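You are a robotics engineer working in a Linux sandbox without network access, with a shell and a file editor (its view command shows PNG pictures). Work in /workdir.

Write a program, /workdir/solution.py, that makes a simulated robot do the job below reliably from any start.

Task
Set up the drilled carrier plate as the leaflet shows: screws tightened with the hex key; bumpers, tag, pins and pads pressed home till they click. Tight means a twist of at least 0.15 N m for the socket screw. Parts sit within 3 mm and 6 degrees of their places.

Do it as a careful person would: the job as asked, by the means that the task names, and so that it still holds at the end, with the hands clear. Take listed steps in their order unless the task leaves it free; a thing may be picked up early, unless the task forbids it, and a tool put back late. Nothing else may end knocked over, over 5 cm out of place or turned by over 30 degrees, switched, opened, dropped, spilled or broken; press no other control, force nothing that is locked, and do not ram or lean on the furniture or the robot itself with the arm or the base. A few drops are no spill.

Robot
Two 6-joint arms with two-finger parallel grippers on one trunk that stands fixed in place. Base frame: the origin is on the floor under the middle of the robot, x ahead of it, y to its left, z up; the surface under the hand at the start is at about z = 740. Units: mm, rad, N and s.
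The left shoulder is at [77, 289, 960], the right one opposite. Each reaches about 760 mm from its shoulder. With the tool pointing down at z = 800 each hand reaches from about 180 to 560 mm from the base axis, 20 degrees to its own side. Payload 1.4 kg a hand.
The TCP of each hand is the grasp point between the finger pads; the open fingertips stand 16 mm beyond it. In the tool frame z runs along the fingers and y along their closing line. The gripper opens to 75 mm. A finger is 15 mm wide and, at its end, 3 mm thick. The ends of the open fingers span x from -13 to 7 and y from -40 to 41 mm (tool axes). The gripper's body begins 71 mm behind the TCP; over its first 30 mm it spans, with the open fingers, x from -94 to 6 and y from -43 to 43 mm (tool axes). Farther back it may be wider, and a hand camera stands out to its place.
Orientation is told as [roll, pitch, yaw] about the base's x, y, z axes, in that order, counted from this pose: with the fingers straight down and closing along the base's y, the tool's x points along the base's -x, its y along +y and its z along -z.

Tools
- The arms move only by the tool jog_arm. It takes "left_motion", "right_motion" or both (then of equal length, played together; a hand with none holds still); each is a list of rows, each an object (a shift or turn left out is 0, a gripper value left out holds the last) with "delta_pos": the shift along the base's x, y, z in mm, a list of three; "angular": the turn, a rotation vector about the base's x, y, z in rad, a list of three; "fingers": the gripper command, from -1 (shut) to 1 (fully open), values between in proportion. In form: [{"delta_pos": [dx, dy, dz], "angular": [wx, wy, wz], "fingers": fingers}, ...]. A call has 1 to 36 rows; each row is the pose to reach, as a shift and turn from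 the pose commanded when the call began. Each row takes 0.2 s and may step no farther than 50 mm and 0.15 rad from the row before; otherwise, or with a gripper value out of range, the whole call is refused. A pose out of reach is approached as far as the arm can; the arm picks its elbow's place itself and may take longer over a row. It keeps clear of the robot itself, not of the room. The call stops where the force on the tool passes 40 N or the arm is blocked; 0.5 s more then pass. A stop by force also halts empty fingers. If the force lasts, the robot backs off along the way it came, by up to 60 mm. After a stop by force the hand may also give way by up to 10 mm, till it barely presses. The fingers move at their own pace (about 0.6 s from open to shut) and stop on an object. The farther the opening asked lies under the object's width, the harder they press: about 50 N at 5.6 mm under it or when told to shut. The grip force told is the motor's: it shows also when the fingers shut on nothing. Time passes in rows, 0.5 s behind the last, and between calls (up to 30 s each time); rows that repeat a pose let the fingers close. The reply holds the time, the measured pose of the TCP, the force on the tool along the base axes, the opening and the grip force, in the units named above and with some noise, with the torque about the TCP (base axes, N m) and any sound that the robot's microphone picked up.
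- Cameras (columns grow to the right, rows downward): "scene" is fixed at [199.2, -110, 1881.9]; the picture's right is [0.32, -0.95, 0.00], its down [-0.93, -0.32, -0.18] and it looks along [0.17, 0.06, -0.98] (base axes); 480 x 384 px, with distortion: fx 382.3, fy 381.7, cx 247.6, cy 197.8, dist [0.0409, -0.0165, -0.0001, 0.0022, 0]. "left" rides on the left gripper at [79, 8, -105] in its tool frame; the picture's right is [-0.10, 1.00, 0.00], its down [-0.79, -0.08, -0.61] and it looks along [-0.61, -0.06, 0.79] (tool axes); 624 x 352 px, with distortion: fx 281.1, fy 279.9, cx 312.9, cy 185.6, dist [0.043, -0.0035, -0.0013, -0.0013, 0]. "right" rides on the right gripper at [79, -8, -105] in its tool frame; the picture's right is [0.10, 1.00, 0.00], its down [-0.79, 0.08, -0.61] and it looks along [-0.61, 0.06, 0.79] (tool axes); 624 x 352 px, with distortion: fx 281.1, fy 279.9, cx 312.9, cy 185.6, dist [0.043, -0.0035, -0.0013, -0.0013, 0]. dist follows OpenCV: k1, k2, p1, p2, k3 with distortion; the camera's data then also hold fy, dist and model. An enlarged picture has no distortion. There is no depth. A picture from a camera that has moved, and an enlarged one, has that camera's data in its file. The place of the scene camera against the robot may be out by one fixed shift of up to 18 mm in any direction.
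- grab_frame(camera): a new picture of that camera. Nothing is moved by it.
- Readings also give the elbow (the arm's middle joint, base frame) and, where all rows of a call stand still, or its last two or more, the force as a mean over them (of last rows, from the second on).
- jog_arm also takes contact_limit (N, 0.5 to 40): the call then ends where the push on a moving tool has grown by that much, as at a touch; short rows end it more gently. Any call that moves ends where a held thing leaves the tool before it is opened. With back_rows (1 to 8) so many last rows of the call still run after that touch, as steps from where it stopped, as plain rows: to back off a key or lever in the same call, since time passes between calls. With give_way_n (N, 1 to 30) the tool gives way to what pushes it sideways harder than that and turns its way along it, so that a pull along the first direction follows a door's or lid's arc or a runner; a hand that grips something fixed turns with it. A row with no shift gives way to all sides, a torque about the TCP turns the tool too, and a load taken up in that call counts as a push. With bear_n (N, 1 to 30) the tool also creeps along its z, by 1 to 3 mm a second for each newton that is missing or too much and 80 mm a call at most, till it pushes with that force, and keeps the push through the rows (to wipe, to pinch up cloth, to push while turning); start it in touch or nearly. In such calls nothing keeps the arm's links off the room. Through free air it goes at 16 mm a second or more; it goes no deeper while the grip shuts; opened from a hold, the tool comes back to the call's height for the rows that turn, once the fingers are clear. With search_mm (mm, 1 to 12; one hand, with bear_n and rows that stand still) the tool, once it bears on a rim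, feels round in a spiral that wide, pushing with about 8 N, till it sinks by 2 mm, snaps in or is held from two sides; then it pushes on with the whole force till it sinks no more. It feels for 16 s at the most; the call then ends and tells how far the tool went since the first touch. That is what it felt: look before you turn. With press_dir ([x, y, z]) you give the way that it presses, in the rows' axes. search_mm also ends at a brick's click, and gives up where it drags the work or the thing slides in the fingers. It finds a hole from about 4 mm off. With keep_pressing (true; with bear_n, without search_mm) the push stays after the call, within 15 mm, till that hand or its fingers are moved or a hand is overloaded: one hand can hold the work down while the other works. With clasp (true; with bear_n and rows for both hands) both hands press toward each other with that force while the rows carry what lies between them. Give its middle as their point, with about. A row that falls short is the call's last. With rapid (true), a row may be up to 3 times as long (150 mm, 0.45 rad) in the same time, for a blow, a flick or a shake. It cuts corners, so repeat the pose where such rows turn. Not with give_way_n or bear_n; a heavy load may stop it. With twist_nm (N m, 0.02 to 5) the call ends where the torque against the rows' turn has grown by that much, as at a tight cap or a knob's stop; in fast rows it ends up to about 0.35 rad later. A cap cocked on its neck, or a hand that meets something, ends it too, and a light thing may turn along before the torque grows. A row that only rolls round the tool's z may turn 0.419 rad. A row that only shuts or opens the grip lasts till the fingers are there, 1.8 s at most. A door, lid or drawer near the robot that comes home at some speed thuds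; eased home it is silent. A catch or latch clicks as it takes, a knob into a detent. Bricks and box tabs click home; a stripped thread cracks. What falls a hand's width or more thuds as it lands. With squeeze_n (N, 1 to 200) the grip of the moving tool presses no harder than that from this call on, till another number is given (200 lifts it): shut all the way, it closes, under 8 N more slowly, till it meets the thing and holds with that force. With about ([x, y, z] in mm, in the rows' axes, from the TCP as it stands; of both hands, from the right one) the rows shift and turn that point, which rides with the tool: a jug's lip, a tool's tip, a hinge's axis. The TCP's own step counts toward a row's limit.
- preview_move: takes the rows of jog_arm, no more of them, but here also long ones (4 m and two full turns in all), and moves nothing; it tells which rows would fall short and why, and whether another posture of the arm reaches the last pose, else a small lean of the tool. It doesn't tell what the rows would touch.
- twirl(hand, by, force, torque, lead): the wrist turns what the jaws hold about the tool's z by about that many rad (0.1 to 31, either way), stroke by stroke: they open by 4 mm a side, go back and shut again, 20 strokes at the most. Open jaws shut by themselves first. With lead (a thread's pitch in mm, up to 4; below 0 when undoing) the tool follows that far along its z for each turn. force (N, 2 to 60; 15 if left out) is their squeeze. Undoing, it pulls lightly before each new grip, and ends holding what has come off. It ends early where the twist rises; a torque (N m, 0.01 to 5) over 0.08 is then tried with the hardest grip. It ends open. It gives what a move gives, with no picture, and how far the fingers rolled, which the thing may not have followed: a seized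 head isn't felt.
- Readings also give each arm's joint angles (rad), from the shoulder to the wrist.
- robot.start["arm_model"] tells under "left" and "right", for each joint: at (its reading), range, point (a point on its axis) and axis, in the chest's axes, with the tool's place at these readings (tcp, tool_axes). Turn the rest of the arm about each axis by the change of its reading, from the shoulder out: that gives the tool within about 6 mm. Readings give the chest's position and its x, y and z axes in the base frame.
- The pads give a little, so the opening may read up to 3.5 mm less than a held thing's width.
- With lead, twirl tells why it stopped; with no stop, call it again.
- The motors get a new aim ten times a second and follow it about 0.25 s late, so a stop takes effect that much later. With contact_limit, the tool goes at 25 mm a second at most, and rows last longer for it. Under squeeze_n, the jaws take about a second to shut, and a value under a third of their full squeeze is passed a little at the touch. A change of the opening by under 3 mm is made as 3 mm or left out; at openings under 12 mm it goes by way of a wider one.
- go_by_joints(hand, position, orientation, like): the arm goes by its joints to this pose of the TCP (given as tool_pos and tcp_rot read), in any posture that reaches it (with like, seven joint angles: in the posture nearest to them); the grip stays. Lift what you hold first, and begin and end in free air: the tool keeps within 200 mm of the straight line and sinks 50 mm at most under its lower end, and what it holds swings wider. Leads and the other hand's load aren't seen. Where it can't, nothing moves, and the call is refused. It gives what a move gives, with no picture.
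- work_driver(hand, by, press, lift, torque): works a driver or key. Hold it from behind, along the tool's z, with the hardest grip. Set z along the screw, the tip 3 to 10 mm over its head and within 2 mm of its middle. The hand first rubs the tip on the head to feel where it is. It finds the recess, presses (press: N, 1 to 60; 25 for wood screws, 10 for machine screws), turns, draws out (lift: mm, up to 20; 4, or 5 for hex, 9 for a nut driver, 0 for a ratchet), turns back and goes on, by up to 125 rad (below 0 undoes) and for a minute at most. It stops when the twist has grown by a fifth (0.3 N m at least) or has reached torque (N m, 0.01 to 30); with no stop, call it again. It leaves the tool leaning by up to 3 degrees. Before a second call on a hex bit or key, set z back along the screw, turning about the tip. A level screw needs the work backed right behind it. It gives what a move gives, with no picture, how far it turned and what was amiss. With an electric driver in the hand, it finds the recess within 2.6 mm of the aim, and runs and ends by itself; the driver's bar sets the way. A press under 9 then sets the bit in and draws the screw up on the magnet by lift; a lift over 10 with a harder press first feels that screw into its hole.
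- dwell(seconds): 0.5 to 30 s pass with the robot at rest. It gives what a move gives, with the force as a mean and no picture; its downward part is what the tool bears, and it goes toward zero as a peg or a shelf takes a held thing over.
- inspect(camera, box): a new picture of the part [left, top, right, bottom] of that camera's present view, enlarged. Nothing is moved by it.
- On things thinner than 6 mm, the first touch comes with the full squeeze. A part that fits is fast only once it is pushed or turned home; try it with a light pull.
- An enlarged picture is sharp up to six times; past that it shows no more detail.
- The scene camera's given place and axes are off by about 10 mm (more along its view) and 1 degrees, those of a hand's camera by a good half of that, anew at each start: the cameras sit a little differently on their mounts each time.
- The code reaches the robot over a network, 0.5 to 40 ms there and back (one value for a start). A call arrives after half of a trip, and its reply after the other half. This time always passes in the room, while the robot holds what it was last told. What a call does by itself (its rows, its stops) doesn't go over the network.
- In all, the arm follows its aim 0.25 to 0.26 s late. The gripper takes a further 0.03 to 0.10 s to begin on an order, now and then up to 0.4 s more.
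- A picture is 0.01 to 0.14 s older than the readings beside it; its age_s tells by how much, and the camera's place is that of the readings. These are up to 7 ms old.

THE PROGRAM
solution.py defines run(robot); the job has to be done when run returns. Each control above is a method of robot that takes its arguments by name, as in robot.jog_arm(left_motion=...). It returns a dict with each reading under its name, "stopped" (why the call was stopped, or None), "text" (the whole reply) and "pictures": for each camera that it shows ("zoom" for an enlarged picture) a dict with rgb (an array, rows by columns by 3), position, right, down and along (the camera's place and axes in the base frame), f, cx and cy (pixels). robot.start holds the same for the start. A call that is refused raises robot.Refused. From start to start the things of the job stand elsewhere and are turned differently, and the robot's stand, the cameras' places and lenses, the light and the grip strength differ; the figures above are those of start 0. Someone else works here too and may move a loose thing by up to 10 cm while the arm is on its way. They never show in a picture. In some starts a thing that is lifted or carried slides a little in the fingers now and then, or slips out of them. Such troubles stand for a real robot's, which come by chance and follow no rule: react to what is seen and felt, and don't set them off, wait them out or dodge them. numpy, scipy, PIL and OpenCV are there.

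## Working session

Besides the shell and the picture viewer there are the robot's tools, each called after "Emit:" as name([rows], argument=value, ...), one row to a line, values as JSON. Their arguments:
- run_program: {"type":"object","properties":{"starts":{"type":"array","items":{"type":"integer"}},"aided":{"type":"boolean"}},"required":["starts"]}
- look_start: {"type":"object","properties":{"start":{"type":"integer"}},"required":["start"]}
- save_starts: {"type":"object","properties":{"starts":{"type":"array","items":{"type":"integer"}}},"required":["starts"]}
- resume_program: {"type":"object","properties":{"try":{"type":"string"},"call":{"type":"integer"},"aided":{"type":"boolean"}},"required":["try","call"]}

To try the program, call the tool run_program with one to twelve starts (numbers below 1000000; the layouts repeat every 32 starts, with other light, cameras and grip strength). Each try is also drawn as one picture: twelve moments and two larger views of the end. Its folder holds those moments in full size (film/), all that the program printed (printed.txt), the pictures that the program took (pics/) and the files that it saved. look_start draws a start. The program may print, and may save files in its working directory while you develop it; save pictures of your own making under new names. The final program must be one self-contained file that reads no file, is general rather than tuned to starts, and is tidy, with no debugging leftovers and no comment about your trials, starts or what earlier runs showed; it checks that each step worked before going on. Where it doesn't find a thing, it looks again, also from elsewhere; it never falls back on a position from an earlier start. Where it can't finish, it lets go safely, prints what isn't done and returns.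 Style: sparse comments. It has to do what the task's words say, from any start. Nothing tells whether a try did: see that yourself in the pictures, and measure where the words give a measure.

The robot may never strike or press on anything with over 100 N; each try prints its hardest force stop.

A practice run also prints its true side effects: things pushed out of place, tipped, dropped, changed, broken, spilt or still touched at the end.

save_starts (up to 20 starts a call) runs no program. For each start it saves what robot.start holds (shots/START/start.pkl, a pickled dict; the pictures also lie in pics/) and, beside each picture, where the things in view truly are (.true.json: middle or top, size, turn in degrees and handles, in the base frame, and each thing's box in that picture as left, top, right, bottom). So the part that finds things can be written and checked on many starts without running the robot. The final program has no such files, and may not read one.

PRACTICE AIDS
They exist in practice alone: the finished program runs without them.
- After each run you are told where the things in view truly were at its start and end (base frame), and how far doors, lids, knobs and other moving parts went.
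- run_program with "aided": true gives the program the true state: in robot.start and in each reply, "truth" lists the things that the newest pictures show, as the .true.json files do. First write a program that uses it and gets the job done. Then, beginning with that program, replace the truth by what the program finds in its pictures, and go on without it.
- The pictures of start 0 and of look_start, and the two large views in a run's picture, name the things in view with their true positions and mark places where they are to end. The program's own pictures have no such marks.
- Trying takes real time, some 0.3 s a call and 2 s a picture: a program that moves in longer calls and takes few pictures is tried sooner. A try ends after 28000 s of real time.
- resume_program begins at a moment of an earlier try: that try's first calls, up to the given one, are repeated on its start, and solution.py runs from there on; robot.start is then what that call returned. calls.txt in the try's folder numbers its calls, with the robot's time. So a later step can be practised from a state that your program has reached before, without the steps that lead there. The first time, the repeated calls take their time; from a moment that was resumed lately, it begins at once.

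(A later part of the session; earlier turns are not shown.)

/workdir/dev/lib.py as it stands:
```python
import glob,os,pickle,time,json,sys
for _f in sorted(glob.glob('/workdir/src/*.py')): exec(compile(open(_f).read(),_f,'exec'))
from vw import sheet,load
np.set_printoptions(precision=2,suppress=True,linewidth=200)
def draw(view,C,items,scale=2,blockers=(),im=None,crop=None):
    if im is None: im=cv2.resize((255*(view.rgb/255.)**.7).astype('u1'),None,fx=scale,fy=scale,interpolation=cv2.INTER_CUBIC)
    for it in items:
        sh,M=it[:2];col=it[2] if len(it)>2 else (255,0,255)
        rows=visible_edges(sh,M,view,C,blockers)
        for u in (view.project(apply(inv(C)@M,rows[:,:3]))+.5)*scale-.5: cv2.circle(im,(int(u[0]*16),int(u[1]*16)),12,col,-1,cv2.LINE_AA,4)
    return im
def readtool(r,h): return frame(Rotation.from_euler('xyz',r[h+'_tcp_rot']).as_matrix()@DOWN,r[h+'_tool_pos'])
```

Emit:
run_program(starts=[14,15,16,17,18,19,20,21,22])

```text
start 14: the program ran to its end; ended at 106 s after 84 calls; force stops 0; side effects: none; picture: runs/011_start14/film.png
truly, at the start (base frame, mm): tall rest post middle [512.0, 442.0, 776.0], turned 59.0 degrees; tall rest post middle [349.0, 414.0, 776.0], turned -16.0 degrees; short rest post middle [325.0, 188.0, 766.0], turned 29.0 degrees; short rest post middle [335.0, 312.0, 766.0], turned -32.0 degrees; end guide middle [329.0, -178.0, 749.0], turned -177.0 degrees; end guide middle [404.0, -471.0, 749.0], turned 4.0 degrees; rest pad middle [358.0, 57.0, 747.0], turned -110.0 degrees; rest pad middle [722.0, -344.0, 747.0], turned -127.0 degrees; rest pad middle [388.0, -181.0, 755.0], turned 49.0 degrees; rest pad middle [596.0, -233.0, 747.0], turned 10.0 degrees; thin locating pin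 middle [455.0, 330.0, 792.0], turned -90.0 degrees; thick locating pin middle [569.0, 342.0, 752.0], turned 83.0 degrees; round data tag middle [628.0, 212.0, 751.0], turned 96.0 degrees; corner bumper middle [671.0, 77.0, 749.0], turned 41.0 degrees; corner bumper middle [329.0, -87.0, 749.0], turned 158.0 degrees; corner bumper middle [687.0, -79.0, 749.0], turned -100.0 degrees
truly, at the end (base frame, mm): tall rest post middle [512.0, 442.0, 776.0], turned 59.0 degrees; tall rest post middle [349.0, 414.0, 776.0], turned -16.0 degrees; short rest post middle [325.0, 188.0, 766.0], turned 29.0 degrees; short rest post middle [335.0, 312.0, 766.0], turned -32.0 degrees; end guide middle [329.0, -178.0, 749.0], turned -177.0 degrees; end guide middle [404.0, -471.0, 749.0], turned 4.0 degrees; rest pad middle [358.0, 57.0, 747.0], turned -110.0 degrees; rest pad middle [722.0, -344.0, 747.0], turned -127.0 degrees; rest pad middle [388.0, -181.0, 755.0], turned 49.0 degrees; rest pad middle [596.0, -233.0, 747.0], turned 10.0 degrees; thin locating pin middle [455.0, 330.0, 792.0], turned -90.0 degrees; thick locating pin middle [569.0, 342.0, 752.0], turned 83.0 degrees; round data tag middle [628.0, 212.0, 751.0], turned 96.0 degrees; corner bumper middle [671.0, 77.0, 749.0], turned 41.0 degrees; corner bumper middle [329.0, -87.0, 749.0], turned 158.0 degrees; corner bumper middle [687.0, -79.0, 749.0], turned -100.0 degrees
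fingers {'left': True, 'right': True} plate (0.7376849684366207, array([498.61,  48.42, 767.17]), -0.03404636073735908)
t 105.9 cpu 2.813218466

start 15: the program ran to its end; ended at 105 s after 84 calls; force stops 0; side effects: none; picture: runs/011_start15/film.png
truly, at the start (base frame, mm): tall rest post middle [377.0, 245.0, 776.0], turned 160.0 degrees; tall rest post middle [361.0, -11.0, 776.0], turned 106.0 degrees; short rest post middle [542.0, 536.0, 766.0], turned 37.0 degrees; end guide middle [610.0, -106.0, 749.0], turned -87.0 degrees; end guide middle [567.0, -199.0, 749.0], turned 42.0 degrees; rest pad middle [703.0, -264.0, 747.0], turned 74.0 degrees; rest pad middle [623.0, 20.0, 747.0], turned 84.0 degrees; rest pad middle [558.0, -300.0, 747.0], turned 179.0 degrees; rest pad middle [349.0, -145.0, 747.0], turned -156.0 degrees; thin locating pin middle [455.0, 380.0, 792.0], turned -90.0 degrees; thick locating pin middle [375.0, 146.0, 752.0], turned 76.0 degrees; round data tag middle [543.0, 472.0, 751.0], turned -20.0 degrees; corner bumper middle [338.0, -97.0, 749.0], turned 172.0 degrees; corner bumper middle [663.0, -315.0, 749.0], turned -163.0 degrees; corner bumper middle [412.0, -128.0, 757.0], turned 172.0 degrees; corner bumper middle [558.0, -369.0, 749.0], turned 119.0 degrees
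truly, at the end (base frame, mm): tall rest post middle [377.0, 245.0, 776.0], turned 160.0 degrees; tall rest post middle [361.0, -11.0, 776.0], turned 106.0 degrees; short rest post middle [542.0, 536.0, 766.0], turned 37.0 degrees; short rest post middle [561.0, 305.0, 766.0], turned -137.0 degrees; end guide middle [610.0, -106.0, 749.0], turned -87.0 degrees; end guide middle [567.0, -199.0, 749.0], turned 42.0 degrees; rest pad middle [703.0, -264.0, 747.0], turned 74.0 degrees; rest pad middle [623.0, 20.0, 747.0], turned 84.0 degrees; rest pad middle [558.0, -300.0, 747.0], turned 179.0 degrees; rest pad middle [349.0, -145.0, 747.0], turned -156.0 degrees; thin locating pin middle [455.0, 380.0, 792.0], turned -90.0 degrees; thick locating pin middle [375.0, 146.0, 752.0], turned 76.0 degrees; round data tag middle [543.0, 472.0, 751.0], turned -20.0 degrees; corner bumper middle [338.0, -97.0, 749.0], turned 172.0 degrees; corner bumper middle [663.0, -315.0, 749.0], turned -163.0 degrees; corner bumper middle [412.0, -128.0, 757.0], turned 172.0 degrees
fingers {'left': True, 'right': True} plate (0.7795825966703834, array([508.4 , 107.12, 768.28]), 0.0013733826006994394)
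t 104.8 cpu 2.950652705

start 16: the program ran to its end; ended at 105 s after 84 calls; force stops 0; side effects: none; picture: runs/011_start16/film.png
truly, at the start (base frame, mm): tall rest post middle [442.0, 264.0, 770.0], turned 174.0 degrees; tall rest post middle [621.0, 235.0, 776.0], turned -137.0 degrees; short rest post middle [340.0, 324.0, 766.0], turned 81.0 degrees; short rest post middle [585.0, 504.0, 766.0], turned -152.0 degrees; end guide middle [683.0, 1.0, 749.0], turned -1.0 degrees; end guide middle [682.0, -138.0, 749.0], turned -14.0 degrees; rest pad middle [747.0, -318.0, 747.0], turned -109.0 degrees; rest pad middle [338.0, -42.0, 747.0], turned 9.0 degrees; rest pad middle [754.0, -137.0, 747.0], turned 33.0 degrees; rest pad middle [544.0, -320.0, 747.0], turned -63.0 degrees; thin locating pin middle [457.0, 372.0, 792.0], turned -91.0 degrees; thick locating pin middle [373.0, 529.0, 752.0], turned 33.0 degrees; round data tag middle [322.0, 140.0, 751.0], turned 65.0 degrees; corner bumper middle [572.0, -252.0, 749.0], turned -31.0 degrees; corner bumper middle [377.0, 59.0, 749.0], turned -172.0 degrees; corner bumper middle [339.0, -328.0, 749.0], turned 14.0 degrees
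truly, at the end (base frame, mm): tall rest post middle [442.0, 264.0, 770.0], turned 174.0 degrees; tall rest post middle [621.0, 235.0, 776.0], turned -137.0 degrees; short rest post middle [340.0, 324.0, 766.0], turned 81.0 degrees; short rest post middle [585.0, 504.0, 766.0], turned -152.0 degrees; end guide middle [683.0, 1.0, 749.0], turned -1.0 degrees; end guide middle [682.0, -138.0, 749.0], turned -14.0 degrees; rest pad middle [747.0, -318.0, 747.0], turned -109.0 degrees; rest pad middle [338.0, -42.0, 747.0], turned 9.0 degrees; rest pad middle [754.0, -137.0, 747.0], turned 33.0 degrees; rest pad middle [544.0, -320.0, 747.0], turned -63.0 degrees; thin locating pin middle [457.0, 372.0, 792.0], turned -91.0 degrees; thick locating pin middle [373.0, 529.0, 752.0], turned 33.0 degrees; round data tag middle [322.0, 140.0, 751.0], turned 65.0 degrees; corner bumper middle [572.0, -252.0, 749.0], turned -31.0 degrees; corner bumper middle [377.0, 59.0, 749.0], turned -172.0 degrees; corner bumper middle [339.0, -328.0, 749.0], turned 14.0 degrees
fingers {'left': True, 'right': True} plate (0.7674357501427252, array([482.7 ,  93.63, 763.4 ]), -0.042354303265665444)
t 105.2 cpu 2.814153202

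start 17: the program ran to its end; ended at 109 s after 84 calls; force stops 0; side effects: none; picture: runs/011_start17/film.png
truly, at the start (base frame, mm): tall rest post middle [370.0, 190.0, 776.0], turned -87.0 degrees; tall rest post middle [512.0, 470.0, 776.0], turned 168.0 degrees; short rest post middle [442.0, 490.0, 766.0], turned 32.0 degrees; short rest post middle [348.0, -66.0, 766.0], turned -103.0 degrees; end guide middle [575.0, -153.0, 749.0], turned -8.0 degrees; end guide middle [554.0, -399.0, 749.0], turned 92.0 degrees; rest pad middle [589.0, -278.0, 747.0], turned -134.0 degrees; rest pad middle [404.0, -189.0, 755.0], turned 171.0 degrees; rest pad middle [327.0, -171.0, 747.0], turned 46.0 degrees; rest pad middle [702.0, -357.0, 747.0], turned 103.0 degrees; thin locating pin middle [455.0, 330.0, 792.0], turned -90.0 degrees; thick locating pin middle [335.0, 288.0, 752.0], turned -137.0 degrees; round data tag middle [306.0, 120.0, 751.0], turned -17.0 degrees; corner bumper middle [487.0, -269.0, 757.0], turned -169.0 degrees; corner bumper middle [672.0, -132.0, 749.0], turned -42.0 degrees; corner bumper middle [314.0, -253.0, 749.0], turned 15.0 degrees
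truly, at the end (base frame, mm): tall rest post middle [370.0, 190.0, 776.0], turned -87.0 degrees; tall rest post middle [512.0, 470.0, 776.0], turned 168.0 degrees; short rest post middle [442.0, 490.0, 766.0], turned 32.0 degrees; short rest post middle [348.0, -66.0, 766.0], turned -103.0 degrees; end guide middle [575.0, -153.0, 749.0], turned -8.0 degrees; end guide middle [554.0, -399.0, 749.0], turned 92.0 degrees; rest pad middle [589.0, -278.0, 747.0], turned -134.0 degrees; rest pad middle [404.0, -189.0, 755.0], turned 171.0 degrees; rest pad middle [327.0, -171.0, 747.0], turned 46.0 degrees; rest pad middle [702.0, -357.0, 747.0], turned 103.0 degrees; thin locating pin middle [455.0, 330.0, 792.0], turned -90.0 degrees; thick locating pin middle [335.0, 288.0, 752.0], turned -137.0 degrees; round data tag middle [306.0, 120.0, 751.0], turned -17.0 degrees; corner bumper middle [487.0, -269.0, 757.0], turned -169.0 degrees; corner bumper middle [672.0, -132.0, 749.0], turned -42.0 degrees; corner bumper middle [314.0, -253.0, 749.0], turned 15.0 degrees
fingers {'left': True, 'right': True} plate (0.8005818568637393, array([497.15,  86.6 , 786.41]), 0.03721441833350586)
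t 109.0 cpu 2.779797202

start 18: the program ran to its end; ended at 108 s after 84 calls; force stops 0; side effects: none; picture: runs/011_start18/film.png
truly, at the start (base frame, mm): tall rest post middle [513.0, 357.0, 776.0], turned 92.0 degrees; tall rest post middle [464.0, 520.0, 776.0], turned -72.0 degrees; short rest post middle [458.0, 334.0, 766.0], turned -24.0 degrees; short rest post middle [221.0, 248.0, 766.0], turned -3.0 degrees; end guide middle [620.0, -223.0, 749.0], turned 73.0 degrees; end guide middle [535.0, 0.0, 749.0], turned -41.0 degrees; rest pad middle [239.0, 5.0, 747.0], turned 142.0 degrees; rest pad middle [249.0, 92.0, 747.0], turned -108.0 degrees; rest pad middle [225.0, -182.0, 747.0], turned -62.0 degrees; rest pad middle [292.0, -137.0, 755.0], turned -64.0 degrees; thin locating pin middle [329.0, 422.0, 792.0], turned -91.0 degrees; thick locating pin middle [226.0, 173.0, 752.0], turned -91.0 degrees; round data tag middle [281.0, 203.0, 751.0], turned 164.0 degrees; corner bumper middle [461.0, -262.0, 749.0], turned -29.0 degrees; corner bumper middle [527.0, 66.0, 749.0], turned 74.0 degrees; corner bumper middle [260.0, -305.0, 749.0], turned 150.0 degrees
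truly, at the end (base frame, mm): tall rest post middle [513.0, 357.0, 776.0], turned 92.0 degrees; tall rest post middle [464.0, 520.0, 776.0], turned -72.0 degrees; short rest post middle [458.0, 334.0, 766.0], turned -24.0 degrees; short rest post middle [221.0, 248.0, 766.0], turned -3.0 degrees; end guide middle [620.0, -223.0, 749.0], turned 73.0 degrees; end guide middle [535.0, 0.0, 749.0], turned -41.0 degrees; rest pad middle [239.0, 5.0, 747.0], turned 142.0 degrees; rest pad middle [249.0, 92.0, 747.0], turned -108.0 degrees; rest pad middle [225.0, -182.0, 747.0], turned -62.0 degrees; rest pad middle [292.0, -137.0, 755.0], turned -64.0 degrees; thin locating pin middle [329.0, 422.0, 792.0], turned -91.0 degrees; thick locating pin middle [226.0, 173.0, 752.0], turned -91.0 degrees; round data tag middle [281.0, 203.0, 751.0], turned 164.0 degrees; corner bumper middle [461.0, -262.0, 749.0], turned -29.0 degrees; corner bumper middle [527.0, 66.0, 749.0], turned 74.0 degrees; corner bumper middle [260.0, -305.0, 749.0], turned 150.0 degrees
fingers {'left': True, 'right': True} plate (0.7015357066357949, array([393.07, 139.59, 762.39]), -0.004577236862825581)
t 108.4 cpu 2.954424852

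start 19: the program ran to its end; ended at 110 s after 84 calls; force stops 0; side effects: none; picture: runs/011_start19/film.png
truly, at the start (base frame, mm): tall rest post middle [302.0, 434.0, 776.0], turned 11.0 degrees; tall rest post middle [299.0, 367.0, 776.0], turned -23.0 degrees; short rest post middle [371.0, 471.0, 766.0], turned -161.0 degrees; short rest post middle [329.0, 236.0, 766.0], turned -153.0 degrees; end guide middle [611.0, 1.0, 749.0], turned -170.0 degrees; end guide middle [279.0, -108.0, 749.0], turned -1.0 degrees; rest pad middle [548.0, -98.0, 747.0], turned 114.0 degrees; rest pad middle [306.0, 59.0, 747.0], turned 147.0 degrees; rest pad middle [416.0, -404.0, 747.0], turned 96.0 degrees; rest pad middle [419.0, -197.0, 755.0], turned 151.0 degrees; thin locating pin middle [410.0, 351.0, 792.0], turned -90.0 degrees; thick locating pin middle [469.0, 576.0, 752.0], turned 4.0 degrees; round data tag middle [584.0, 231.0, 751.0], turned -111.0 degrees; corner bumper middle [290.0, -215.0, 749.0], turned -95.0 degrees; corner bumper middle [346.0, -236.0, 757.0], turned -164.0 degrees; corner bumper middle [704.0, -246.0, 749.0], turned -2.0 degrees
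truly, at the end (base frame, mm): tall rest post middle [302.0, 434.0, 776.0], turned 11.0 degrees; tall rest post middle [299.0, 367.0, 776.0], turned -23.0 degrees; short rest post middle [371.0, 471.0, 766.0], turned -161.0 degrees; short rest post middle [329.0, 236.0, 766.0], turned -153.0 degrees; end guide middle [611.0, 1.0, 749.0], turned -170.0 degrees; end guide middle [279.0, -108.0, 749.0], turned -1.0 degrees; rest pad middle [548.0, -98.0, 747.0], turned 114.0 degrees; rest pad middle [306.0, 59.0, 747.0], turned 147.0 degrees; rest pad middle [416.0, -404.0, 747.0], turned 96.0 degrees; rest pad middle [419.0, -197.0, 755.0], turned 151.0 degrees; thin locating pin middle [410.0, 351.0, 792.0], turned -90.0 degrees; thick locating pin middle [469.0, 576.0, 752.0], turned 4.0 degrees; round data tag middle [584.0, 231.0, 751.0], turned -111.0 degrees; corner bumper middle [290.0, -215.0, 749.0], turned -95.0 degrees; corner bumper middle [531.0, -257.0, 749.0], turned 14.0 degrees; corner bumper middle [346.0, -236.0, 757.0], turned -164.0 degrees
fingers {'left': True, 'right': True} plate (0.7912441062614145, array([443.56, 108.25, 771.19]), 0.07043454456903724)
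t 109.9 cpu 2.905452323

start 20: the program ran to its end; ended at 109 s after 84 calls; force stops 0; side effects: none; picture: runs/011_start20/film.png
truly, at the start (base frame, mm): tall rest post middle [293.0, 468.0, 776.0], turned -164.0 degrees; tall rest post middle [471.0, 269.0, 767.0], turned -73.0 degrees; short rest post middle [294.0, 395.0, 766.0], turned -165.0 degrees; short rest post middle [403.0, 487.0, 766.0], turned -31.0 degrees; end guide middle [661.0, -157.0, 749.0], turned 60.0 degrees; end guide middle [535.0, -167.0, 749.0], turned -102.0 degrees; rest pad middle [316.0, -67.0, 747.0], turned -63.0 degrees; rest pad middle [273.0, 15.0, 747.0], turned -177.0 degrees; rest pad middle [494.0, -281.0, 747.0], turned -35.0 degrees; rest pad middle [443.0, -178.0, 755.0], turned 91.0 degrees; thin locating pin middle [405.0, 380.0, 792.0], turned -90.0 degrees; thick locating pin middle [587.0, 496.0, 752.0], turned 92.0 degrees; round data tag middle [257.0, 318.0, 751.0], turned -156.0 degrees; corner bumper middle [582.0, 172.0, 749.0], turned -11.0 degrees; corner bumper middle [652.0, -231.0, 749.0], turned -6.0 degrees; corner bumper middle [577.0, -263.0, 749.0], turned 80.0 degrees
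truly, at the end (base frame, mm): tall rest post middle [293.0, 468.0, 776.0], turned -164.0 degrees; tall rest post middle [471.0, 269.0, 767.0], turned -73.0 degrees; short rest post middle [294.0, 395.0, 766.0], turned -165.0 degrees; short rest post middle [403.0, 487.0, 766.0], turned -31.0 degrees; end guide middle [661.0, -157.0, 749.0], turned 60.0 degrees; end guide middle [535.0, -167.0, 749.0], turned -102.0 degrees; rest pad middle [316.0, -67.0, 747.0], turned -63.0 degrees; rest pad middle [273.0, 15.0, 747.0], turned -177.0 degrees; rest pad middle [494.0, -281.0, 747.0], turned -35.0 degrees; rest pad middle [443.0, -178.0, 755.0], turned 91.0 degrees; thin locating pin middle [405.0, 380.0, 792.0], turned -90.0 degrees; thick locating pin middle [587.0, 496.0, 752.0], turned 92.0 degrees; round data tag middle [257.0, 318.0, 751.0], turned -156.0 degrees; corner bumper middle [582.0, 172.0, 749.0], turned -11.0 degrees; corner bumper middle [652.0, -231.0, 749.0], turned -6.0 degrees; corner bumper middle [577.0, -263.0, 749.0], turned 80.0 degrees
fingers {'left': True, 'right': True} plate (0.7759717671724027, array([448.19,  89.21, 757.01]), -0.021213520227524606)
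t 109.2 cpu 2.911566968

start 21: the program ran to its end; ended at 105 s after 84 calls; force stops 0; side effects: none; picture: runs/011_start21/film.png
truly, at the start (base frame, mm): tall rest post middle [504.0, 435.0, 776.0], turned -117.0 degrees; tall rest post middle [566.0, 284.0, 776.0], turned 175.0 degrees; short rest post middle [378.0, 220.0, 766.0], turned 96.0 degrees; short rest post middle [649.0, 121.0, 766.0], turned 69.0 degrees; end guide middle [639.0, -303.0, 749.0], turned -106.0 degrees; end guide middle [545.0, -309.0, 749.0], turned 90.0 degrees; rest pad middle [583.0, -194.0, 747.0], turned -101.0 degrees; rest pad middle [365.0, -467.0, 747.0], turned 9.0 degrees; rest pad middle [317.0, -142.0, 747.0], turned -51.0 degrees; rest pad middle [390.0, -164.0, 755.0], turned -138.0 degrees; thin locating pin middle [455.0, 330.0, 792.0], turned -90.0 degrees; thick locating pin middle [656.0, 25.0, 752.0], turned -60.0 degrees; round data tag middle [311.0, 207.0, 751.0], turned -66.0 degrees; corner bumper middle [571.0, -428.0, 749.0], turned -101.0 degrees; corner bumper middle [546.0, -374.0, 749.0], turned -76.0 degrees; corner bumper middle [657.0, -92.0, 749.0], turned -172.0 degrees
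truly, at the end (base frame, mm): tall rest post middle [504.0, 435.0, 776.0], turned -117.0 degrees; tall rest post middle [566.0, 284.0, 776.0], turned 175.0 degrees; short rest post middle [378.0, 220.0, 766.0], turned 96.0 degrees; short rest post middle [649.0, 121.0, 766.0], turned 69.0 degrees; end guide middle [639.0, -303.0, 749.0], turned -106.0 degrees; end guide middle [545.0, -309.0, 749.0], turned 90.0 degrees; rest pad middle [583.0, -194.0, 747.0], turned -101.0 degrees; rest pad middle [365.0, -467.0, 747.0], turned 9.0 degrees; rest pad middle [317.0, -142.0, 747.0], turned -51.0 degrees; rest pad middle [390.0, -164.0, 755.0], turned -138.0 degrees; thin locating pin middle [455.0, 330.0, 792.0], turned -90.0 degrees; thick locating pin middle [656.0, 25.0, 752.0], turned -60.0 degrees; round data tag middle [311.0, 207.0, 751.0], turned -66.0 degrees; corner bumper middle [571.0, -428.0, 749.0], turned -101.0 degrees; corner bumper middle [546.0, -374.0, 749.0], turned -76.0 degrees; corner bumper middle [657.0, -92.0, 749.0], turned -172.0 degrees
fingers {'left': True, 'right': True} plate (0.8081832628306798, array([493.87,  36.51, 764.66]), -0.053394034879972165)
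t 104.9 cpu 2.803255196

start 22: the program ran to its end; ended at 109 s after 84 calls; force stops 0; side effects: none; picture: runs/011_start22/film.png
truly, at the start (base frame, mm): tall rest post middle [635.0, 140.0, 776.0], turned 157.0 degrees; tall rest post middle [659.0, 461.0, 776.0], turned 78.0 degrees; short rest post middle [325.0, 470.0, 766.0], turned -36.0 degrees; short rest post middle [359.0, 351.0, 766.0], turned -118.0 degrees; end guide middle [341.0, -82.0, 749.0], turned 110.0 degrees; end guide middle [660.0, -299.0, 749.0], turned -40.0 degrees; rest pad middle [363.0, -425.0, 747.0], turned 131.0 degrees; rest pad middle [330.0, -201.0, 747.0], turned -63.0 degrees; rest pad middle [450.0, -327.0, 755.0], turned 89.0 degrees; rest pad middle [322.0, -267.0, 747.0], turned 55.0 degrees; thin locating pin middle [469.0, 320.0, 792.0], turned -89.0 degrees; thick locating pin middle [427.0, 492.0, 752.0], turned 130.0 degrees; round data tag middle [318.0, 234.0, 751.0], turned 56.0 degrees; corner bumper middle [659.0, 35.0, 749.0], turned -43.0 degrees; corner bumper middle [453.0, -165.0, 757.0], turned -162.0 degrees; corner bumper middle [645.0, -416.0, 749.0], turned -34.0 degrees
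truly, at the end (base frame, mm): tall rest post middle [635.0, 140.0, 776.0], turned 157.0 degrees; tall rest post middle [659.0, 461.0, 776.0], turned 78.0 degrees; short rest post middle [325.0, 470.0, 766.0], turned -36.0 degrees; short rest post middle [359.0, 351.0, 766.0], turned -118.0 degrees; end guide middle [341.0, -82.0, 749.0], turned 110.0 degrees; end guide middle [660.0, -299.0, 749.0], turned -40.0 degrees; rest pad middle [363.0, -425.0, 747.0], turned 131.0 degrees; rest pad middle [330.0, -201.0, 747.0], turned -63.0 degrees; rest pad middle [450.0, -327.0, 755.0], turned 89.0 degrees; rest pad middle [322.0, -267.0, 747.0], turned 55.0 degrees; thin locating pin middle [469.0, 320.0, 792.0], turned -89.0 degrees; thick locating pin middle [427.0, 492.0, 752.0], turned 130.0 degrees; round data tag middle [318.0, 234.0, 751.0], turned 56.0 degrees; corner bumper middle [659.0, 35.0, 749.0], turned -43.0 degrees; corner bumper middle [453.0, -165.0, 757.0], turned -162.0 degrees; corner bumper middle [645.0, -416.0, 749.0], turned -34.0 degrees
fingers {'left': True, 'right': True} plate (0.7766689871541145, array([500.74,  40.2 , 779.99]), 0.015054375546352623)
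t 108.7 cpu 2.963856933
```

Emit:
run_program(starts=[23,24,25,26,27,28,29,30,31])

```text
start 23: the program ran to its end; ended at 113 s after 84 calls; force stops 0; side effects: none; picture: runs/012_start23/film.png
truly, at the start (base frame, mm): tall rest post middle [518.0, 438.0, 776.0], turned 48.0 degrees; tall rest post middle [685.0, 311.0, 776.0], turned 85.0 degrees; short rest post middle [398.0, 392.0, 766.0], turned 96.0 degrees; short rest post middle [664.0, -4.0, 766.0], turned -138.0 degrees; end guide middle [640.0, -197.0, 749.0], turned -1.0 degrees; end guide middle [628.0, -432.0, 749.0], turned -128.0 degrees; rest pad middle [422.0, -459.0, 747.0], turned 93.0 degrees; rest pad middle [325.0, -311.0, 747.0], turned -1.0 degrees; rest pad middle [368.0, -8.0, 747.0], turned 97.0 degrees; rest pad middle [549.0, -287.0, 747.0], turned -76.0 degrees; thin locating pin middle [456.0, 274.0, 792.0], turned -91.0 degrees; thick locating pin middle [368.0, 91.0, 752.0], turned 102.0 degrees; round data tag middle [333.0, 386.0, 751.0], turned 107.0 degrees; corner bumper middle [562.0, -222.0, 749.0], turned -75.0 degrees; corner bumper middle [538.0, -375.0, 749.0], turned 87.0 degrees; corner bumper middle [392.0, -261.0, 757.0], turned -54.0 degrees
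truly, at the end (base frame, mm): tall rest post middle [518.0, 438.0, 776.0], turned 48.0 degrees; tall rest post middle [685.0, 311.0, 776.0], turned 85.0 degrees; short rest post middle [398.0, 392.0, 766.0], turned 96.0 degrees; short rest post middle [664.0, -4.0, 766.0], turned -138.0 degrees; end guide middle [640.0, -197.0, 749.0], turned -1.0 degrees; end guide middle [628.0, -432.0, 749.0], turned -128.0 degrees; rest pad middle [422.0, -459.0, 747.0], turned 93.0 degrees; rest pad middle [325.0, -311.0, 747.0], turned -1.0 degrees; rest pad middle [368.0, -8.0, 747.0], turned 97.0 degrees; rest pad middle [549.0, -287.0, 747.0], turned -76.0 degrees; thin locating pin middle [456.0, 274.0, 792.0], turned -91.0 degrees; thick locating pin middle [368.0, 91.0, 752.0], turned 102.0 degrees; round data tag middle [333.0, 386.0, 751.0], turned 107.0 degrees; corner bumper middle [562.0, -222.0, 749.0], turned -75.0 degrees; corner bumper middle [538.0, -375.0, 749.0], turned 87.0 degrees; corner bumper middle [392.0, -261.0, 757.0], turned -54.0 degrees
fingers {'left': True, 'right': True} plate (0.7055815480360246, array([501.44,   1.18, 771.14]), 0.08465927153971127)
t 112.6 cpu 3.244199618

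start 24: the program ran to its end; ended at 107 s after 84 calls; force stops 0; side effects: none; picture: runs/012_start24/film.png
truly, at the start (base frame, mm): tall rest post middle [657.0, 273.0, 776.0], turned 29.0 degrees; tall rest post middle [323.0, 378.0, 776.0], turned 29.0 degrees; short rest post middle [422.0, 502.0, 766.0], turned 11.0 degrees; short rest post middle [324.0, 93.0, 766.0], turned 153.0 degrees; end guide middle [645.0, -117.0, 749.0], turned -7.0 degrees; end guide middle [601.0, -405.0, 749.0], turned -106.0 degrees; rest pad middle [576.0, -208.0, 747.0], turned 140.0 degrees; rest pad middle [363.0, 23.0, 747.0], turned 122.0 degrees; rest pad middle [371.0, -52.0, 747.0], turned 69.0 degrees; rest pad middle [426.0, -385.0, 747.0], turned 94.0 degrees; thin locating pin middle [469.0, 381.0, 792.0], turned -90.0 degrees; thick locating pin middle [355.0, 328.0, 752.0], turned 90.0 degrees; round data tag middle [351.0, 254.0, 751.0], turned -81.0 degrees; corner bumper middle [628.0, 17.0, 749.0], turned 68.0 degrees; corner bumper middle [756.0, -255.0, 749.0], turned 49.0 degrees; corner bumper middle [485.0, -389.0, 749.0], turned -10.0 degrees
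truly, at the end (base frame, mm): tall rest post middle [657.0, 273.0, 776.0], turned 29.0 degrees; tall rest post middle [323.0, 378.0, 776.0], turned 29.0 degrees; short rest post middle [422.0, 502.0, 766.0], turned 11.0 degrees; short rest post middle [324.0, 93.0, 766.0], turned 153.0 degrees; end guide middle [645.0, -117.0, 749.0], turned -7.0 degrees; end guide middle [601.0, -405.0, 749.0], turned -106.0 degrees; rest pad middle [576.0, -208.0, 747.0], turned 140.0 degrees; rest pad middle [363.0, 23.0, 747.0], turned 122.0 degrees; rest pad middle [371.0, -52.0, 747.0], turned 69.0 degrees; rest pad middle [426.0, -385.0, 747.0], turned 94.0 degrees; thin locating pin middle [469.0, 381.0, 792.0], turned -90.0 degrees; thick locating pin middle [355.0, 328.0, 752.0], turned 90.0 degrees; round data tag middle [351.0, 254.0, 751.0], turned -81.0 degrees; corner bumper middle [628.0, 17.0, 749.0], turned 68.0 degrees; corner bumper middle [756.0, -255.0, 749.0], turned 49.0 degrees; corner bumper middle [485.0, -389.0, 749.0], turned -10.0 degrees
fingers {'left': True, 'right': True} plate (0.7817860987427973, array([513.86,  93.15, 770.07]), -0.05693782587802628)
t 107.1 cpu 3.112192543

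start 25: the program ran to its end; ended at 105 s after 84 calls; force stops 0; side effects: none; picture: runs/012_start25/film.png
truly, at the start (base frame, mm): tall rest post middle [590.0, 186.0, 776.0], turned -123.0 degrees; tall rest post middle [489.0, 384.0, 750.0], turned -56.0 degrees; short rest post middle [377.0, 470.0, 766.0], turned -162.0 degrees; short rest post middle [281.0, 499.0, 766.0], turned -42.0 degrees; end guide middle [540.0, -210.0, 749.0], turned -145.0 degrees; end guide middle [698.0, -300.0, 749.0], turned 16.0 degrees; rest pad middle [302.0, 24.0, 747.0], turned -38.0 degrees; rest pad middle [434.0, -472.0, 747.0], turned 45.0 degrees; rest pad middle [552.0, -300.0, 747.0], turned -108.0 degrees; rest pad middle [624.0, -416.0, 747.0], turned 114.0 degrees; thin locating pin middle [379.0, 331.0, 792.0], turned -90.0 degrees; thick locating pin middle [349.0, 230.0, 752.0], turned -2.0 degrees; round data tag middle [428.0, 479.0, 751.0], turned 102.0 degrees; corner bumper middle [273.0, -214.0, 749.0], turned 30.0 degrees; corner bumper middle [582.0, -29.0, 749.0], turned 37.0 degrees; corner bumper middle [321.0, -34.0, 749.0], turned 35.0 degrees
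truly, at the end (base frame, mm): tall rest post middle [590.0, 186.0, 776.0], turned -123.0 degrees; tall rest post middle [489.0, 384.0, 750.0], turned -56.0 degrees; short rest post middle [377.0, 470.0, 766.0], turned -162.0 degrees; short rest post middle [281.0, 499.0, 766.0], turned -42.0 degrees; end guide middle [540.0, -210.0, 749.0], turned -145.0 degrees; end guide middle [698.0, -300.0, 749.0], turned 16.0 degrees; rest pad middle [302.0, 24.0, 747.0], turned -38.0 degrees; rest pad middle [434.0, -472.0, 747.0], turned 45.0 degrees; rest pad middle [552.0, -300.0, 747.0], turned -108.0 degrees; rest pad middle [624.0, -416.0, 747.0], turned 114.0 degrees; thin locating pin middle [379.0, 331.0, 792.0], turned -90.0 degrees; thick locating pin middle [349.0, 230.0, 752.0], turned -2.0 degrees; round data tag middle [428.0, 479.0, 751.0], turned 102.0 degrees; corner bumper middle [273.0, -214.0, 749.0], turned 30.0 degrees; corner bumper middle [582.0, -29.0, 749.0], turned 37.0 degrees; corner bumper middle [321.0, -34.0, 749.0], turned 35.0 degrees
fingers {'left': True, 'right': True} plate (0.8196169993894953, array([445.9 ,  12.24, 774.32]), -0.03958086797132211)
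t 105.2 cpu 2.822464288

start 26: the program ran to its end; ended at 108 s after 82 calls; force stops 0; side effects: none; picture: runs/012_start26/film.png
truly, at the start (base frame, mm): tall rest post middle [349.0, 427.0, 776.0], turned 6.0 degrees; tall rest post middle [320.0, 353.0, 776.0], turned -38.0 degrees; short rest post middle [363.0, 85.0, 766.0], turned -94.0 degrees; short rest post middle [337.0, 193.0, 766.0], turned -139.0 degrees; end guide middle [524.0, -435.0, 749.0], turned 93.0 degrees; end guide middle [770.0, -237.0, 749.0], turned -107.0 degrees; rest pad middle [558.0, -319.0, 747.0], turned -109.0 degrees; rest pad middle [358.0, 11.0, 747.0], turned -78.0 degrees; rest pad middle [325.0, -400.0, 747.0], turned -132.0 degrees; rest pad middle [569.0, -201.0, 747.0], turned 131.0 degrees; thin locating pin middle [474.0, 325.0, 792.0], turned -93.0 degrees; thick locating pin middle [632.0, 253.0, 752.0], turned -144.0 degrees; round data tag middle [403.0, 473.0, 751.0], turned 43.0 degrees; corner bumper middle [617.0, -136.0, 749.0], turned 155.0 degrees; corner bumper middle [663.0, 67.0, 749.0], turned 61.0 degrees; corner bumper middle [484.0, -171.0, 757.0], turned -19.0 degrees
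truly, at the end (base frame, mm): tall rest post middle [349.0, 427.0, 776.0], turned 6.0 degrees; tall rest post middle [320.0, 353.0, 776.0], turned -38.0 degrees; short rest post middle [363.0, 85.0, 766.0], turned -94.0 degrees; short rest post middle [337.0, 193.0, 766.0], turned -139.0 degrees; end guide middle [524.0, -435.0, 749.0], turned 93.0 degrees; end guide middle [770.0, -237.0, 749.0], turned -107.0 degrees; rest pad middle [558.0, -319.0, 747.0], turned -109.0 degrees; rest pad middle [358.0, 11.0, 747.0], turned -78.0 degrees; rest pad middle [325.0, -400.0, 747.0], turned -132.0 degrees; rest pad middle [569.0, -201.0, 747.0], turned 131.0 degrees; thin locating pin middle [474.0, 325.0, 792.0], turned -93.0 degrees; thick locating pin middle [632.0, 253.0, 752.0], turned -144.0 degrees; round data tag middle [403.0, 473.0, 751.0], turned 43.0 degrees; corner bumper middle [617.0, -136.0, 749.0], turned 155.0 degrees; corner bumper middle [663.0, 67.0, 749.0], turned 61.0 degrees; corner bumper middle [484.0, -171.0, 757.0], turned -19.0 degrees
fingers {'left': True, 'right': False} plate (0.8430500111155939, array([519.95,  74.86, 772.41]), 0.0032152443846587006)
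t 108.5 cpu 2.765989191

start 27: the program ran to its end; ended at 106 s after 84 calls; force stops 0; side effects: none; picture: runs/012_start27/film.png
truly, at the start (base frame, mm): tall rest post middle [396.0, 529.0, 776.0], turned 85.0 degrees; tall rest post middle [230.0, 551.0, 776.0], turned -175.0 degrees; short rest post middle [322.0, 542.0, 766.0], turned -25.0 degrees; end guide middle [548.0, 133.0, 749.0], turned 89.0 degrees; end guide middle [558.0, -43.0, 749.0], turned -58.0 degrees; rest pad middle [314.0, -361.0, 747.0], turned -45.0 degrees; rest pad middle [256.0, 3.0, 747.0], turned -124.0 degrees; rest pad middle [482.0, -127.0, 747.0], turned 115.0 degrees; rest pad middle [258.0, -337.0, 747.0], turned 155.0 degrees; thin locating pin middle [363.0, 409.0, 792.0], turned -82.0 degrees; thick locating pin middle [547.0, 174.0, 752.0], turned -72.0 degrees; round data tag middle [237.0, 432.0, 751.0], turned 57.0 degrees; corner bumper middle [506.0, -302.0, 749.0], turned 155.0 degrees; corner bumper middle [386.0, -117.0, 757.0], turned -50.0 degrees; corner bumper middle [324.0, -186.0, 757.0], turned -172.0 degrees; corner bumper middle [534.0, -169.0, 749.0], turned 112.0 degrees
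truly, at the end (base frame, mm): tall rest post middle [396.0, 529.0, 776.0], turned 85.0 degrees; tall rest post middle [230.0, 551.0, 776.0], turned -175.0 degrees; short rest post middle [235.0, 239.0, 766.0], turned 103.0 degrees; short rest post middle [322.0, 542.0, 766.0], turned -25.0 degrees; end guide middle [548.0, 133.0, 749.0], turned 89.0 degrees; end guide middle [558.0, -43.0, 749.0], turned -58.0 degrees; rest pad middle [314.0, -361.0, 747.0], turned -45.0 degrees; rest pad middle [256.0, 3.0, 747.0], turned -124.0 degrees; rest pad middle [482.0, -127.0, 747.0], turned 115.0 degrees; rest pad middle [258.0, -337.0, 747.0], turned 155.0 degrees; thin locating pin middle [363.0, 409.0, 792.0], turned -82.0 degrees; thick locating pin middle [547.0, 174.0, 752.0], turned -72.0 degrees; round data tag middle [237.0, 432.0, 751.0], turned 57.0 degrees; corner bumper middle [506.0, -302.0, 749.0], turned 155.0 degrees; corner bumper middle [386.0, -117.0, 757.0], turned -50.0 degrees; corner bumper middle [324.0, -186.0, 757.0], turned -172.0 degrees
fingers {'left': True, 'right': True} plate (0.7780734326002131, array([391.93, 147.92, 765.25]), 0.03283114264766958)
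t 106.2 cpu 3.111153051

start 28: the program crashed; ended at 30 s after 29 calls; force stops 0; side effects: none; picture: runs/012_start28/film.png
truly, at the start (base frame, mm): tall rest post middle [311.0, 401.0, 776.0], turned -90.0 degrees; tall rest post middle [331.0, 172.0, 776.0], turned 16.0 degrees; short rest post middle [576.0, 116.0, 766.0], turned -21.0 degrees; short rest post middle [565.0, 356.0, 766.0], turned -177.0 degrees; end guide middle [595.0, -155.0, 749.0], turned -174.0 degrees; end guide middle [506.0, -407.0, 749.0], turned 111.0 degrees; rest pad middle [407.0, -388.0, 755.0], turned 95.0 degrees; rest pad middle [604.0, -96.0, 747.0], turned 54.0 degrees; rest pad middle [275.0, -402.0, 747.0], turned 22.0 degrees; rest pad middle [567.0, -286.0, 747.0], turned -88.0 degrees; thin locating pin middle [405.0, 280.0, 792.0], turned -90.0 degrees; thick locating pin middle [580.0, -9.0, 752.0], turned -69.0 degrees; round data tag middle [286.0, 25.0, 751.0], turned -62.0 degrees; corner bumper middle [295.0, -77.0, 749.0], turned -73.0 degrees; corner bumper middle [315.0, -148.0, 749.0], turned -54.0 degrees; corner bumper middle [516.0, -226.0, 749.0], turned 109.0 degrees
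truly, at the end (base frame, mm): tall rest post middle [311.0, 401.0, 776.0], turned -90.0 degrees; tall rest post middle [331.0, 172.0, 776.0], turned 16.0 degrees; short rest post middle [576.0, 116.0, 766.0], turned -21.0 degrees; end guide middle [595.0, -155.0, 749.0], turned -174.0 degrees; end guide middle [506.0, -407.0, 749.0], turned 111.0 degrees; rest pad middle [407.0, -388.0, 755.0], turned 95.0 degrees; rest pad middle [604.0, -96.0, 747.0], turned 54.0 degrees; rest pad middle [275.0, -402.0, 747.0], turned 22.0 degrees; rest pad middle [567.0, -286.0, 747.0], turned -88.0 degrees; thin locating pin middle [405.0, 280.0, 792.0], turned -90.0 degrees; thick locating pin middle [580.0, -9.0, 752.0], turned -69.0 degrees; round data tag middle [286.0, 25.0, 751.0], turned -62.0 degrees; corner bumper middle [295.0, -77.0, 749.0], turned -73.0 degrees; corner bumper middle [315.0, -148.0, 749.0], turned -54.0 degrees; corner bumper middle [516.0, -226.0, 749.0], turned 109.0 degrees; corner bumper middle [563.0, -345.0, 749.0], turned -100.0 degrees
Traceback (most recent call last):
  File "<string>", line 40, in run
  File "/workdir/src/d_arm.py", line 177, in follow
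    self.glide([q + self.bias for q in path], **options)
    ~~~~~~~~~~^^^^^^^^^^^^^^^^^^^^^^^^^^^^^^^^^^^^^^^^^^
  File "/workdir/src/d_arm.py", line 172, in glide
    self.play([*rows, *[rows[-1]] * rest], width, **options)
    ~~~~~~~~~^^^^^^^^^^^^^^^^^^^^^^^^^^^^^^^^^^^^^^^^^^^^^^^
  File "/workdir/src/d_arm.py", line 153, in play
    raise Trouble(reply['stopped'])
<run_path>.Trouble: stopped in row 4 (left hand): the arm was blocked; the commanded pose is now the measured one

start 29: the program ran to its end; ended at 111 s after 84 calls; force stops 0; side effects: none; picture: runs/012_start29/film.png
truly, at the start (base frame, mm): tall rest post middle [435.0, 463.0, 776.0], turned -43.0 degrees; tall rest post middle [547.0, 231.0, 776.0], turned 135.0 degrees; short rest post middle [257.0, 380.0, 766.0], turned 125.0 degrees; short rest post middle [280.0, 516.0, 766.0], turned -178.0 degrees; end guide middle [332.0, -496.0, 749.0], turned 136.0 degrees; end guide middle [557.0, -376.0, 749.0], turned -100.0 degrees; rest pad middle [238.0, -231.0, 747.0], turned 102.0 degrees; rest pad middle [423.0, -425.0, 747.0], turned 136.0 degrees; rest pad middle [604.0, -129.0, 747.0], turned 123.0 degrees; rest pad middle [240.0, -63.0, 747.0], turned 18.0 degrees; thin locating pin middle [370.0, 313.0, 792.0], turned -88.0 degrees; thick locating pin middle [258.0, 134.0, 752.0], turned -108.0 degrees; round data tag middle [274.0, 271.0, 751.0], turned 60.0 degrees; corner bumper middle [478.0, -216.0, 749.0], turned 129.0 degrees; corner bumper middle [529.0, -127.0, 749.0], turned 78.0 degrees; corner bumper middle [579.0, -30.0, 749.0], turned 96.0 degrees
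truly, at the end (base frame, mm): tall rest post middle [435.0, 463.0, 776.0], turned -43.0 degrees; tall rest post middle [547.0, 231.0, 776.0], turned 135.0 degrees; short rest post middle [257.0, 380.0, 766.0], turned 125.0 degrees; short rest post middle [280.0, 516.0, 766.0], turned -178.0 degrees; end guide middle [332.0, -496.0, 749.0], turned 136.0 degrees; end guide middle [557.0, -376.0, 749.0], turned -100.0 degrees; rest pad middle [238.0, -231.0, 747.0], turned 102.0 degrees; rest pad middle [423.0, -425.0, 747.0], turned 136.0 degrees; rest pad middle [604.0, -129.0, 747.0], turned 123.0 degrees; rest pad middle [240.0, -63.0, 747.0], turned 18.0 degrees; thin locating pin middle [370.0, 313.0, 792.0], turned -88.0 degrees; thick locating pin middle [258.0, 134.0, 752.0], turned -108.0 degrees; round data tag middle [274.0, 271.0, 751.0], turned 60.0 degrees; corner bumper middle [478.0, -216.0, 749.0], turned 129.0 degrees; corner bumper middle [529.0, -127.0, 749.0], turned 78.0 degrees; corner bumper middle [579.0, -30.0, 749.0], turned 96.0 degrees
fingers {'left': True, 'right': True} plate (0.7900529637348206, array([410.42,  16.72, 781.93]), -0.07237584263835602)
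t 110.9 cpu 3.087195775

start 30: the program ran to its end; ended at 110 s after 84 calls; force stops 0; side effects: none; picture: runs/012_start30/film.png
truly, at the start (base frame, mm): tall rest post middle [367.0, 462.0, 750.0], turned 0.0 degrees; tall rest post middle [606.0, 92.0, 776.0], turned 175.0 degrees; short rest post middle [304.0, 439.0, 766.0], turned -118.0 degrees; short rest post middle [322.0, -1.0, 766.0], turned 7.0 degrees; end guide middle [534.0, -204.0, 749.0], turned 105.0 degrees; end guide middle [522.0, -272.0, 749.0], turned -99.0 degrees; rest pad middle [660.0, -209.0, 747.0], turned -122.0 degrees; rest pad middle [609.0, 26.0, 747.0], turned -43.0 degrees; rest pad middle [302.0, -98.0, 747.0], turned -39.0 degrees; rest pad middle [366.0, -282.0, 755.0], turned 59.0 degrees; thin locating pin middle [420.0, 337.0, 792.0], turned -93.0 degrees; thick locating pin middle [316.0, 307.0, 752.0], turned -105.0 degrees; round data tag middle [321.0, 207.0, 751.0], turned 21.0 degrees; corner bumper middle [673.0, -286.0, 749.0], turned 166.0 degrees; corner bumper middle [358.0, -180.0, 757.0], turned -38.0 degrees; corner bumper middle [608.0, -243.0, 749.0], turned -94.0 degrees
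truly, at the end (base frame, mm): tall rest post middle [367.0, 462.0, 750.0], turned 0.0 degrees; tall rest post middle [606.0, 92.0, 776.0], turned 175.0 degrees; short rest post middle [304.0, 439.0, 766.0], turned -118.0 degrees; short rest post middle [322.0, -1.0, 766.0], turned 7.0 degrees; end guide middle [534.0, -204.0, 749.0], turned 105.0 degrees; end guide middle [522.0, -272.0, 749.0], turned -99.0 degrees; rest pad middle [660.0, -209.0, 747.0], turned -122.0 degrees; rest pad middle [609.0, 26.0, 747.0], turned -43.0 degrees; rest pad middle [302.0, -98.0, 747.0], turned -39.0 degrees; rest pad middle [366.0, -282.0, 755.0], turned 59.0 degrees; thin locating pin middle [420.0, 337.0, 792.0], turned -93.0 degrees; thick locating pin middle [316.0, 307.0, 752.0], turned -105.0 degrees; round data tag middle [321.0, 207.0, 751.0], turned 21.0 degrees; corner bumper middle [673.0, -286.0, 749.0], turned 166.0 degrees; corner bumper middle [358.0, -180.0, 757.0], turned -38.0 degrees; corner bumper middle [608.0, -243.0, 749.0], turned -94.0 degrees
fingers {'left': True, 'right': True} plate (0.7284881306648548, array([457.06,  54.69, 763.21]), 0.035732893073848526)
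t 110.0 cpu 3.160289034

start 31: the program ran to its end; ended at 112 s after 84 calls; force stops 0; side effects: none; picture: runs/012_start31/film.png
truly, at the start (base frame, mm): tall rest post middle [321.0, 202.0, 776.0], turned 50.0 degrees; tall rest post middle [278.0, 258.0, 776.0], turned 123.0 degrees; short rest post middle [533.0, 420.0, 750.0], turned -88.0 degrees; short rest post middle [555.0, 373.0, 766.0], turned -105.0 degrees; end guide middle [537.0, -256.0, 749.0], turned -19.0 degrees; end guide middle [588.0, -57.0, 749.0], turned 6.0 degrees; rest pad middle [534.0, -434.0, 747.0], turned 47.0 degrees; rest pad middle [258.0, 10.0, 747.0], turned -133.0 degrees; rest pad middle [504.0, -383.0, 747.0], turned 141.0 degrees; rest pad middle [497.0, -159.0, 747.0], turned 88.0 degrees; thin locating pin middle [421.0, 342.0, 792.0], turned -85.0 degrees; thick locating pin middle [589.0, 30.0, 752.0], turned 65.0 degrees; round data tag middle [287.0, 355.0, 751.0], turned -145.0 degrees; corner bumper middle [312.0, -88.0, 749.0], turned 63.0 degrees; corner bumper middle [608.0, -135.0, 749.0], turned -156.0 degrees; corner bumper middle [408.0, -446.0, 749.0], turned -53.0 degrees
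truly, at the end (base frame, mm): tall rest post middle [321.0, 202.0, 776.0], turned 50.0 degrees; tall rest post middle [278.0, 258.0, 776.0], turned 123.0 degrees; short rest post middle [533.0, 420.0, 750.0], turned -88.0 degrees; short rest post middle [555.0, 373.0, 766.0], turned -105.0 degrees; end guide middle [537.0, -256.0, 749.0], turned -19.0 degrees; end guide middle [588.0, -57.0, 749.0], turned 6.0 degrees; rest pad middle [534.0, -434.0, 747.0], turned 47.0 degrees; rest pad middle [258.0, 10.0, 747.0], turned -133.0 degrees; rest pad middle [504.0, -383.0, 747.0], turned 141.0 degrees; rest pad middle [497.0, -159.0, 747.0], turned 88.0 degrees; thin locating pin middle [421.0, 342.0, 792.0], turned -85.0 degrees; thick locating pin middle [589.0, 30.0, 752.0], turned 65.0 degrees; round data tag middle [287.0, 355.0, 751.0], turned -145.0 degrees; corner bumper middle [312.0, -88.0, 749.0], turned 63.0 degrees; corner bumper middle [608.0, -135.0, 749.0], turned -156.0 degrees; corner bumper middle [408.0, -446.0, 749.0], turned -53.0 degrees
fingers {'left': True, 'right': True} plate (0.7618929801079704, array([426.26,  51.43, 760.96]), 0.0448428143985209)
t 111.7 cpu 3.144349083
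```

```bash
cd /workdir
tail -4 runs/010_start1/calls.txt runs/010_start3/calls.txt; ls runs/010_start1/film
```

```text
00_0s.png
01_0s.png
02_0s.png
03_6s.png
04_6s.png
05_6s.png
06_6s.png
07_6s.png
08_6s.png
09_8s.png
10_8s.png
11_8s.pngtail: option used in invalid context -- 4
```

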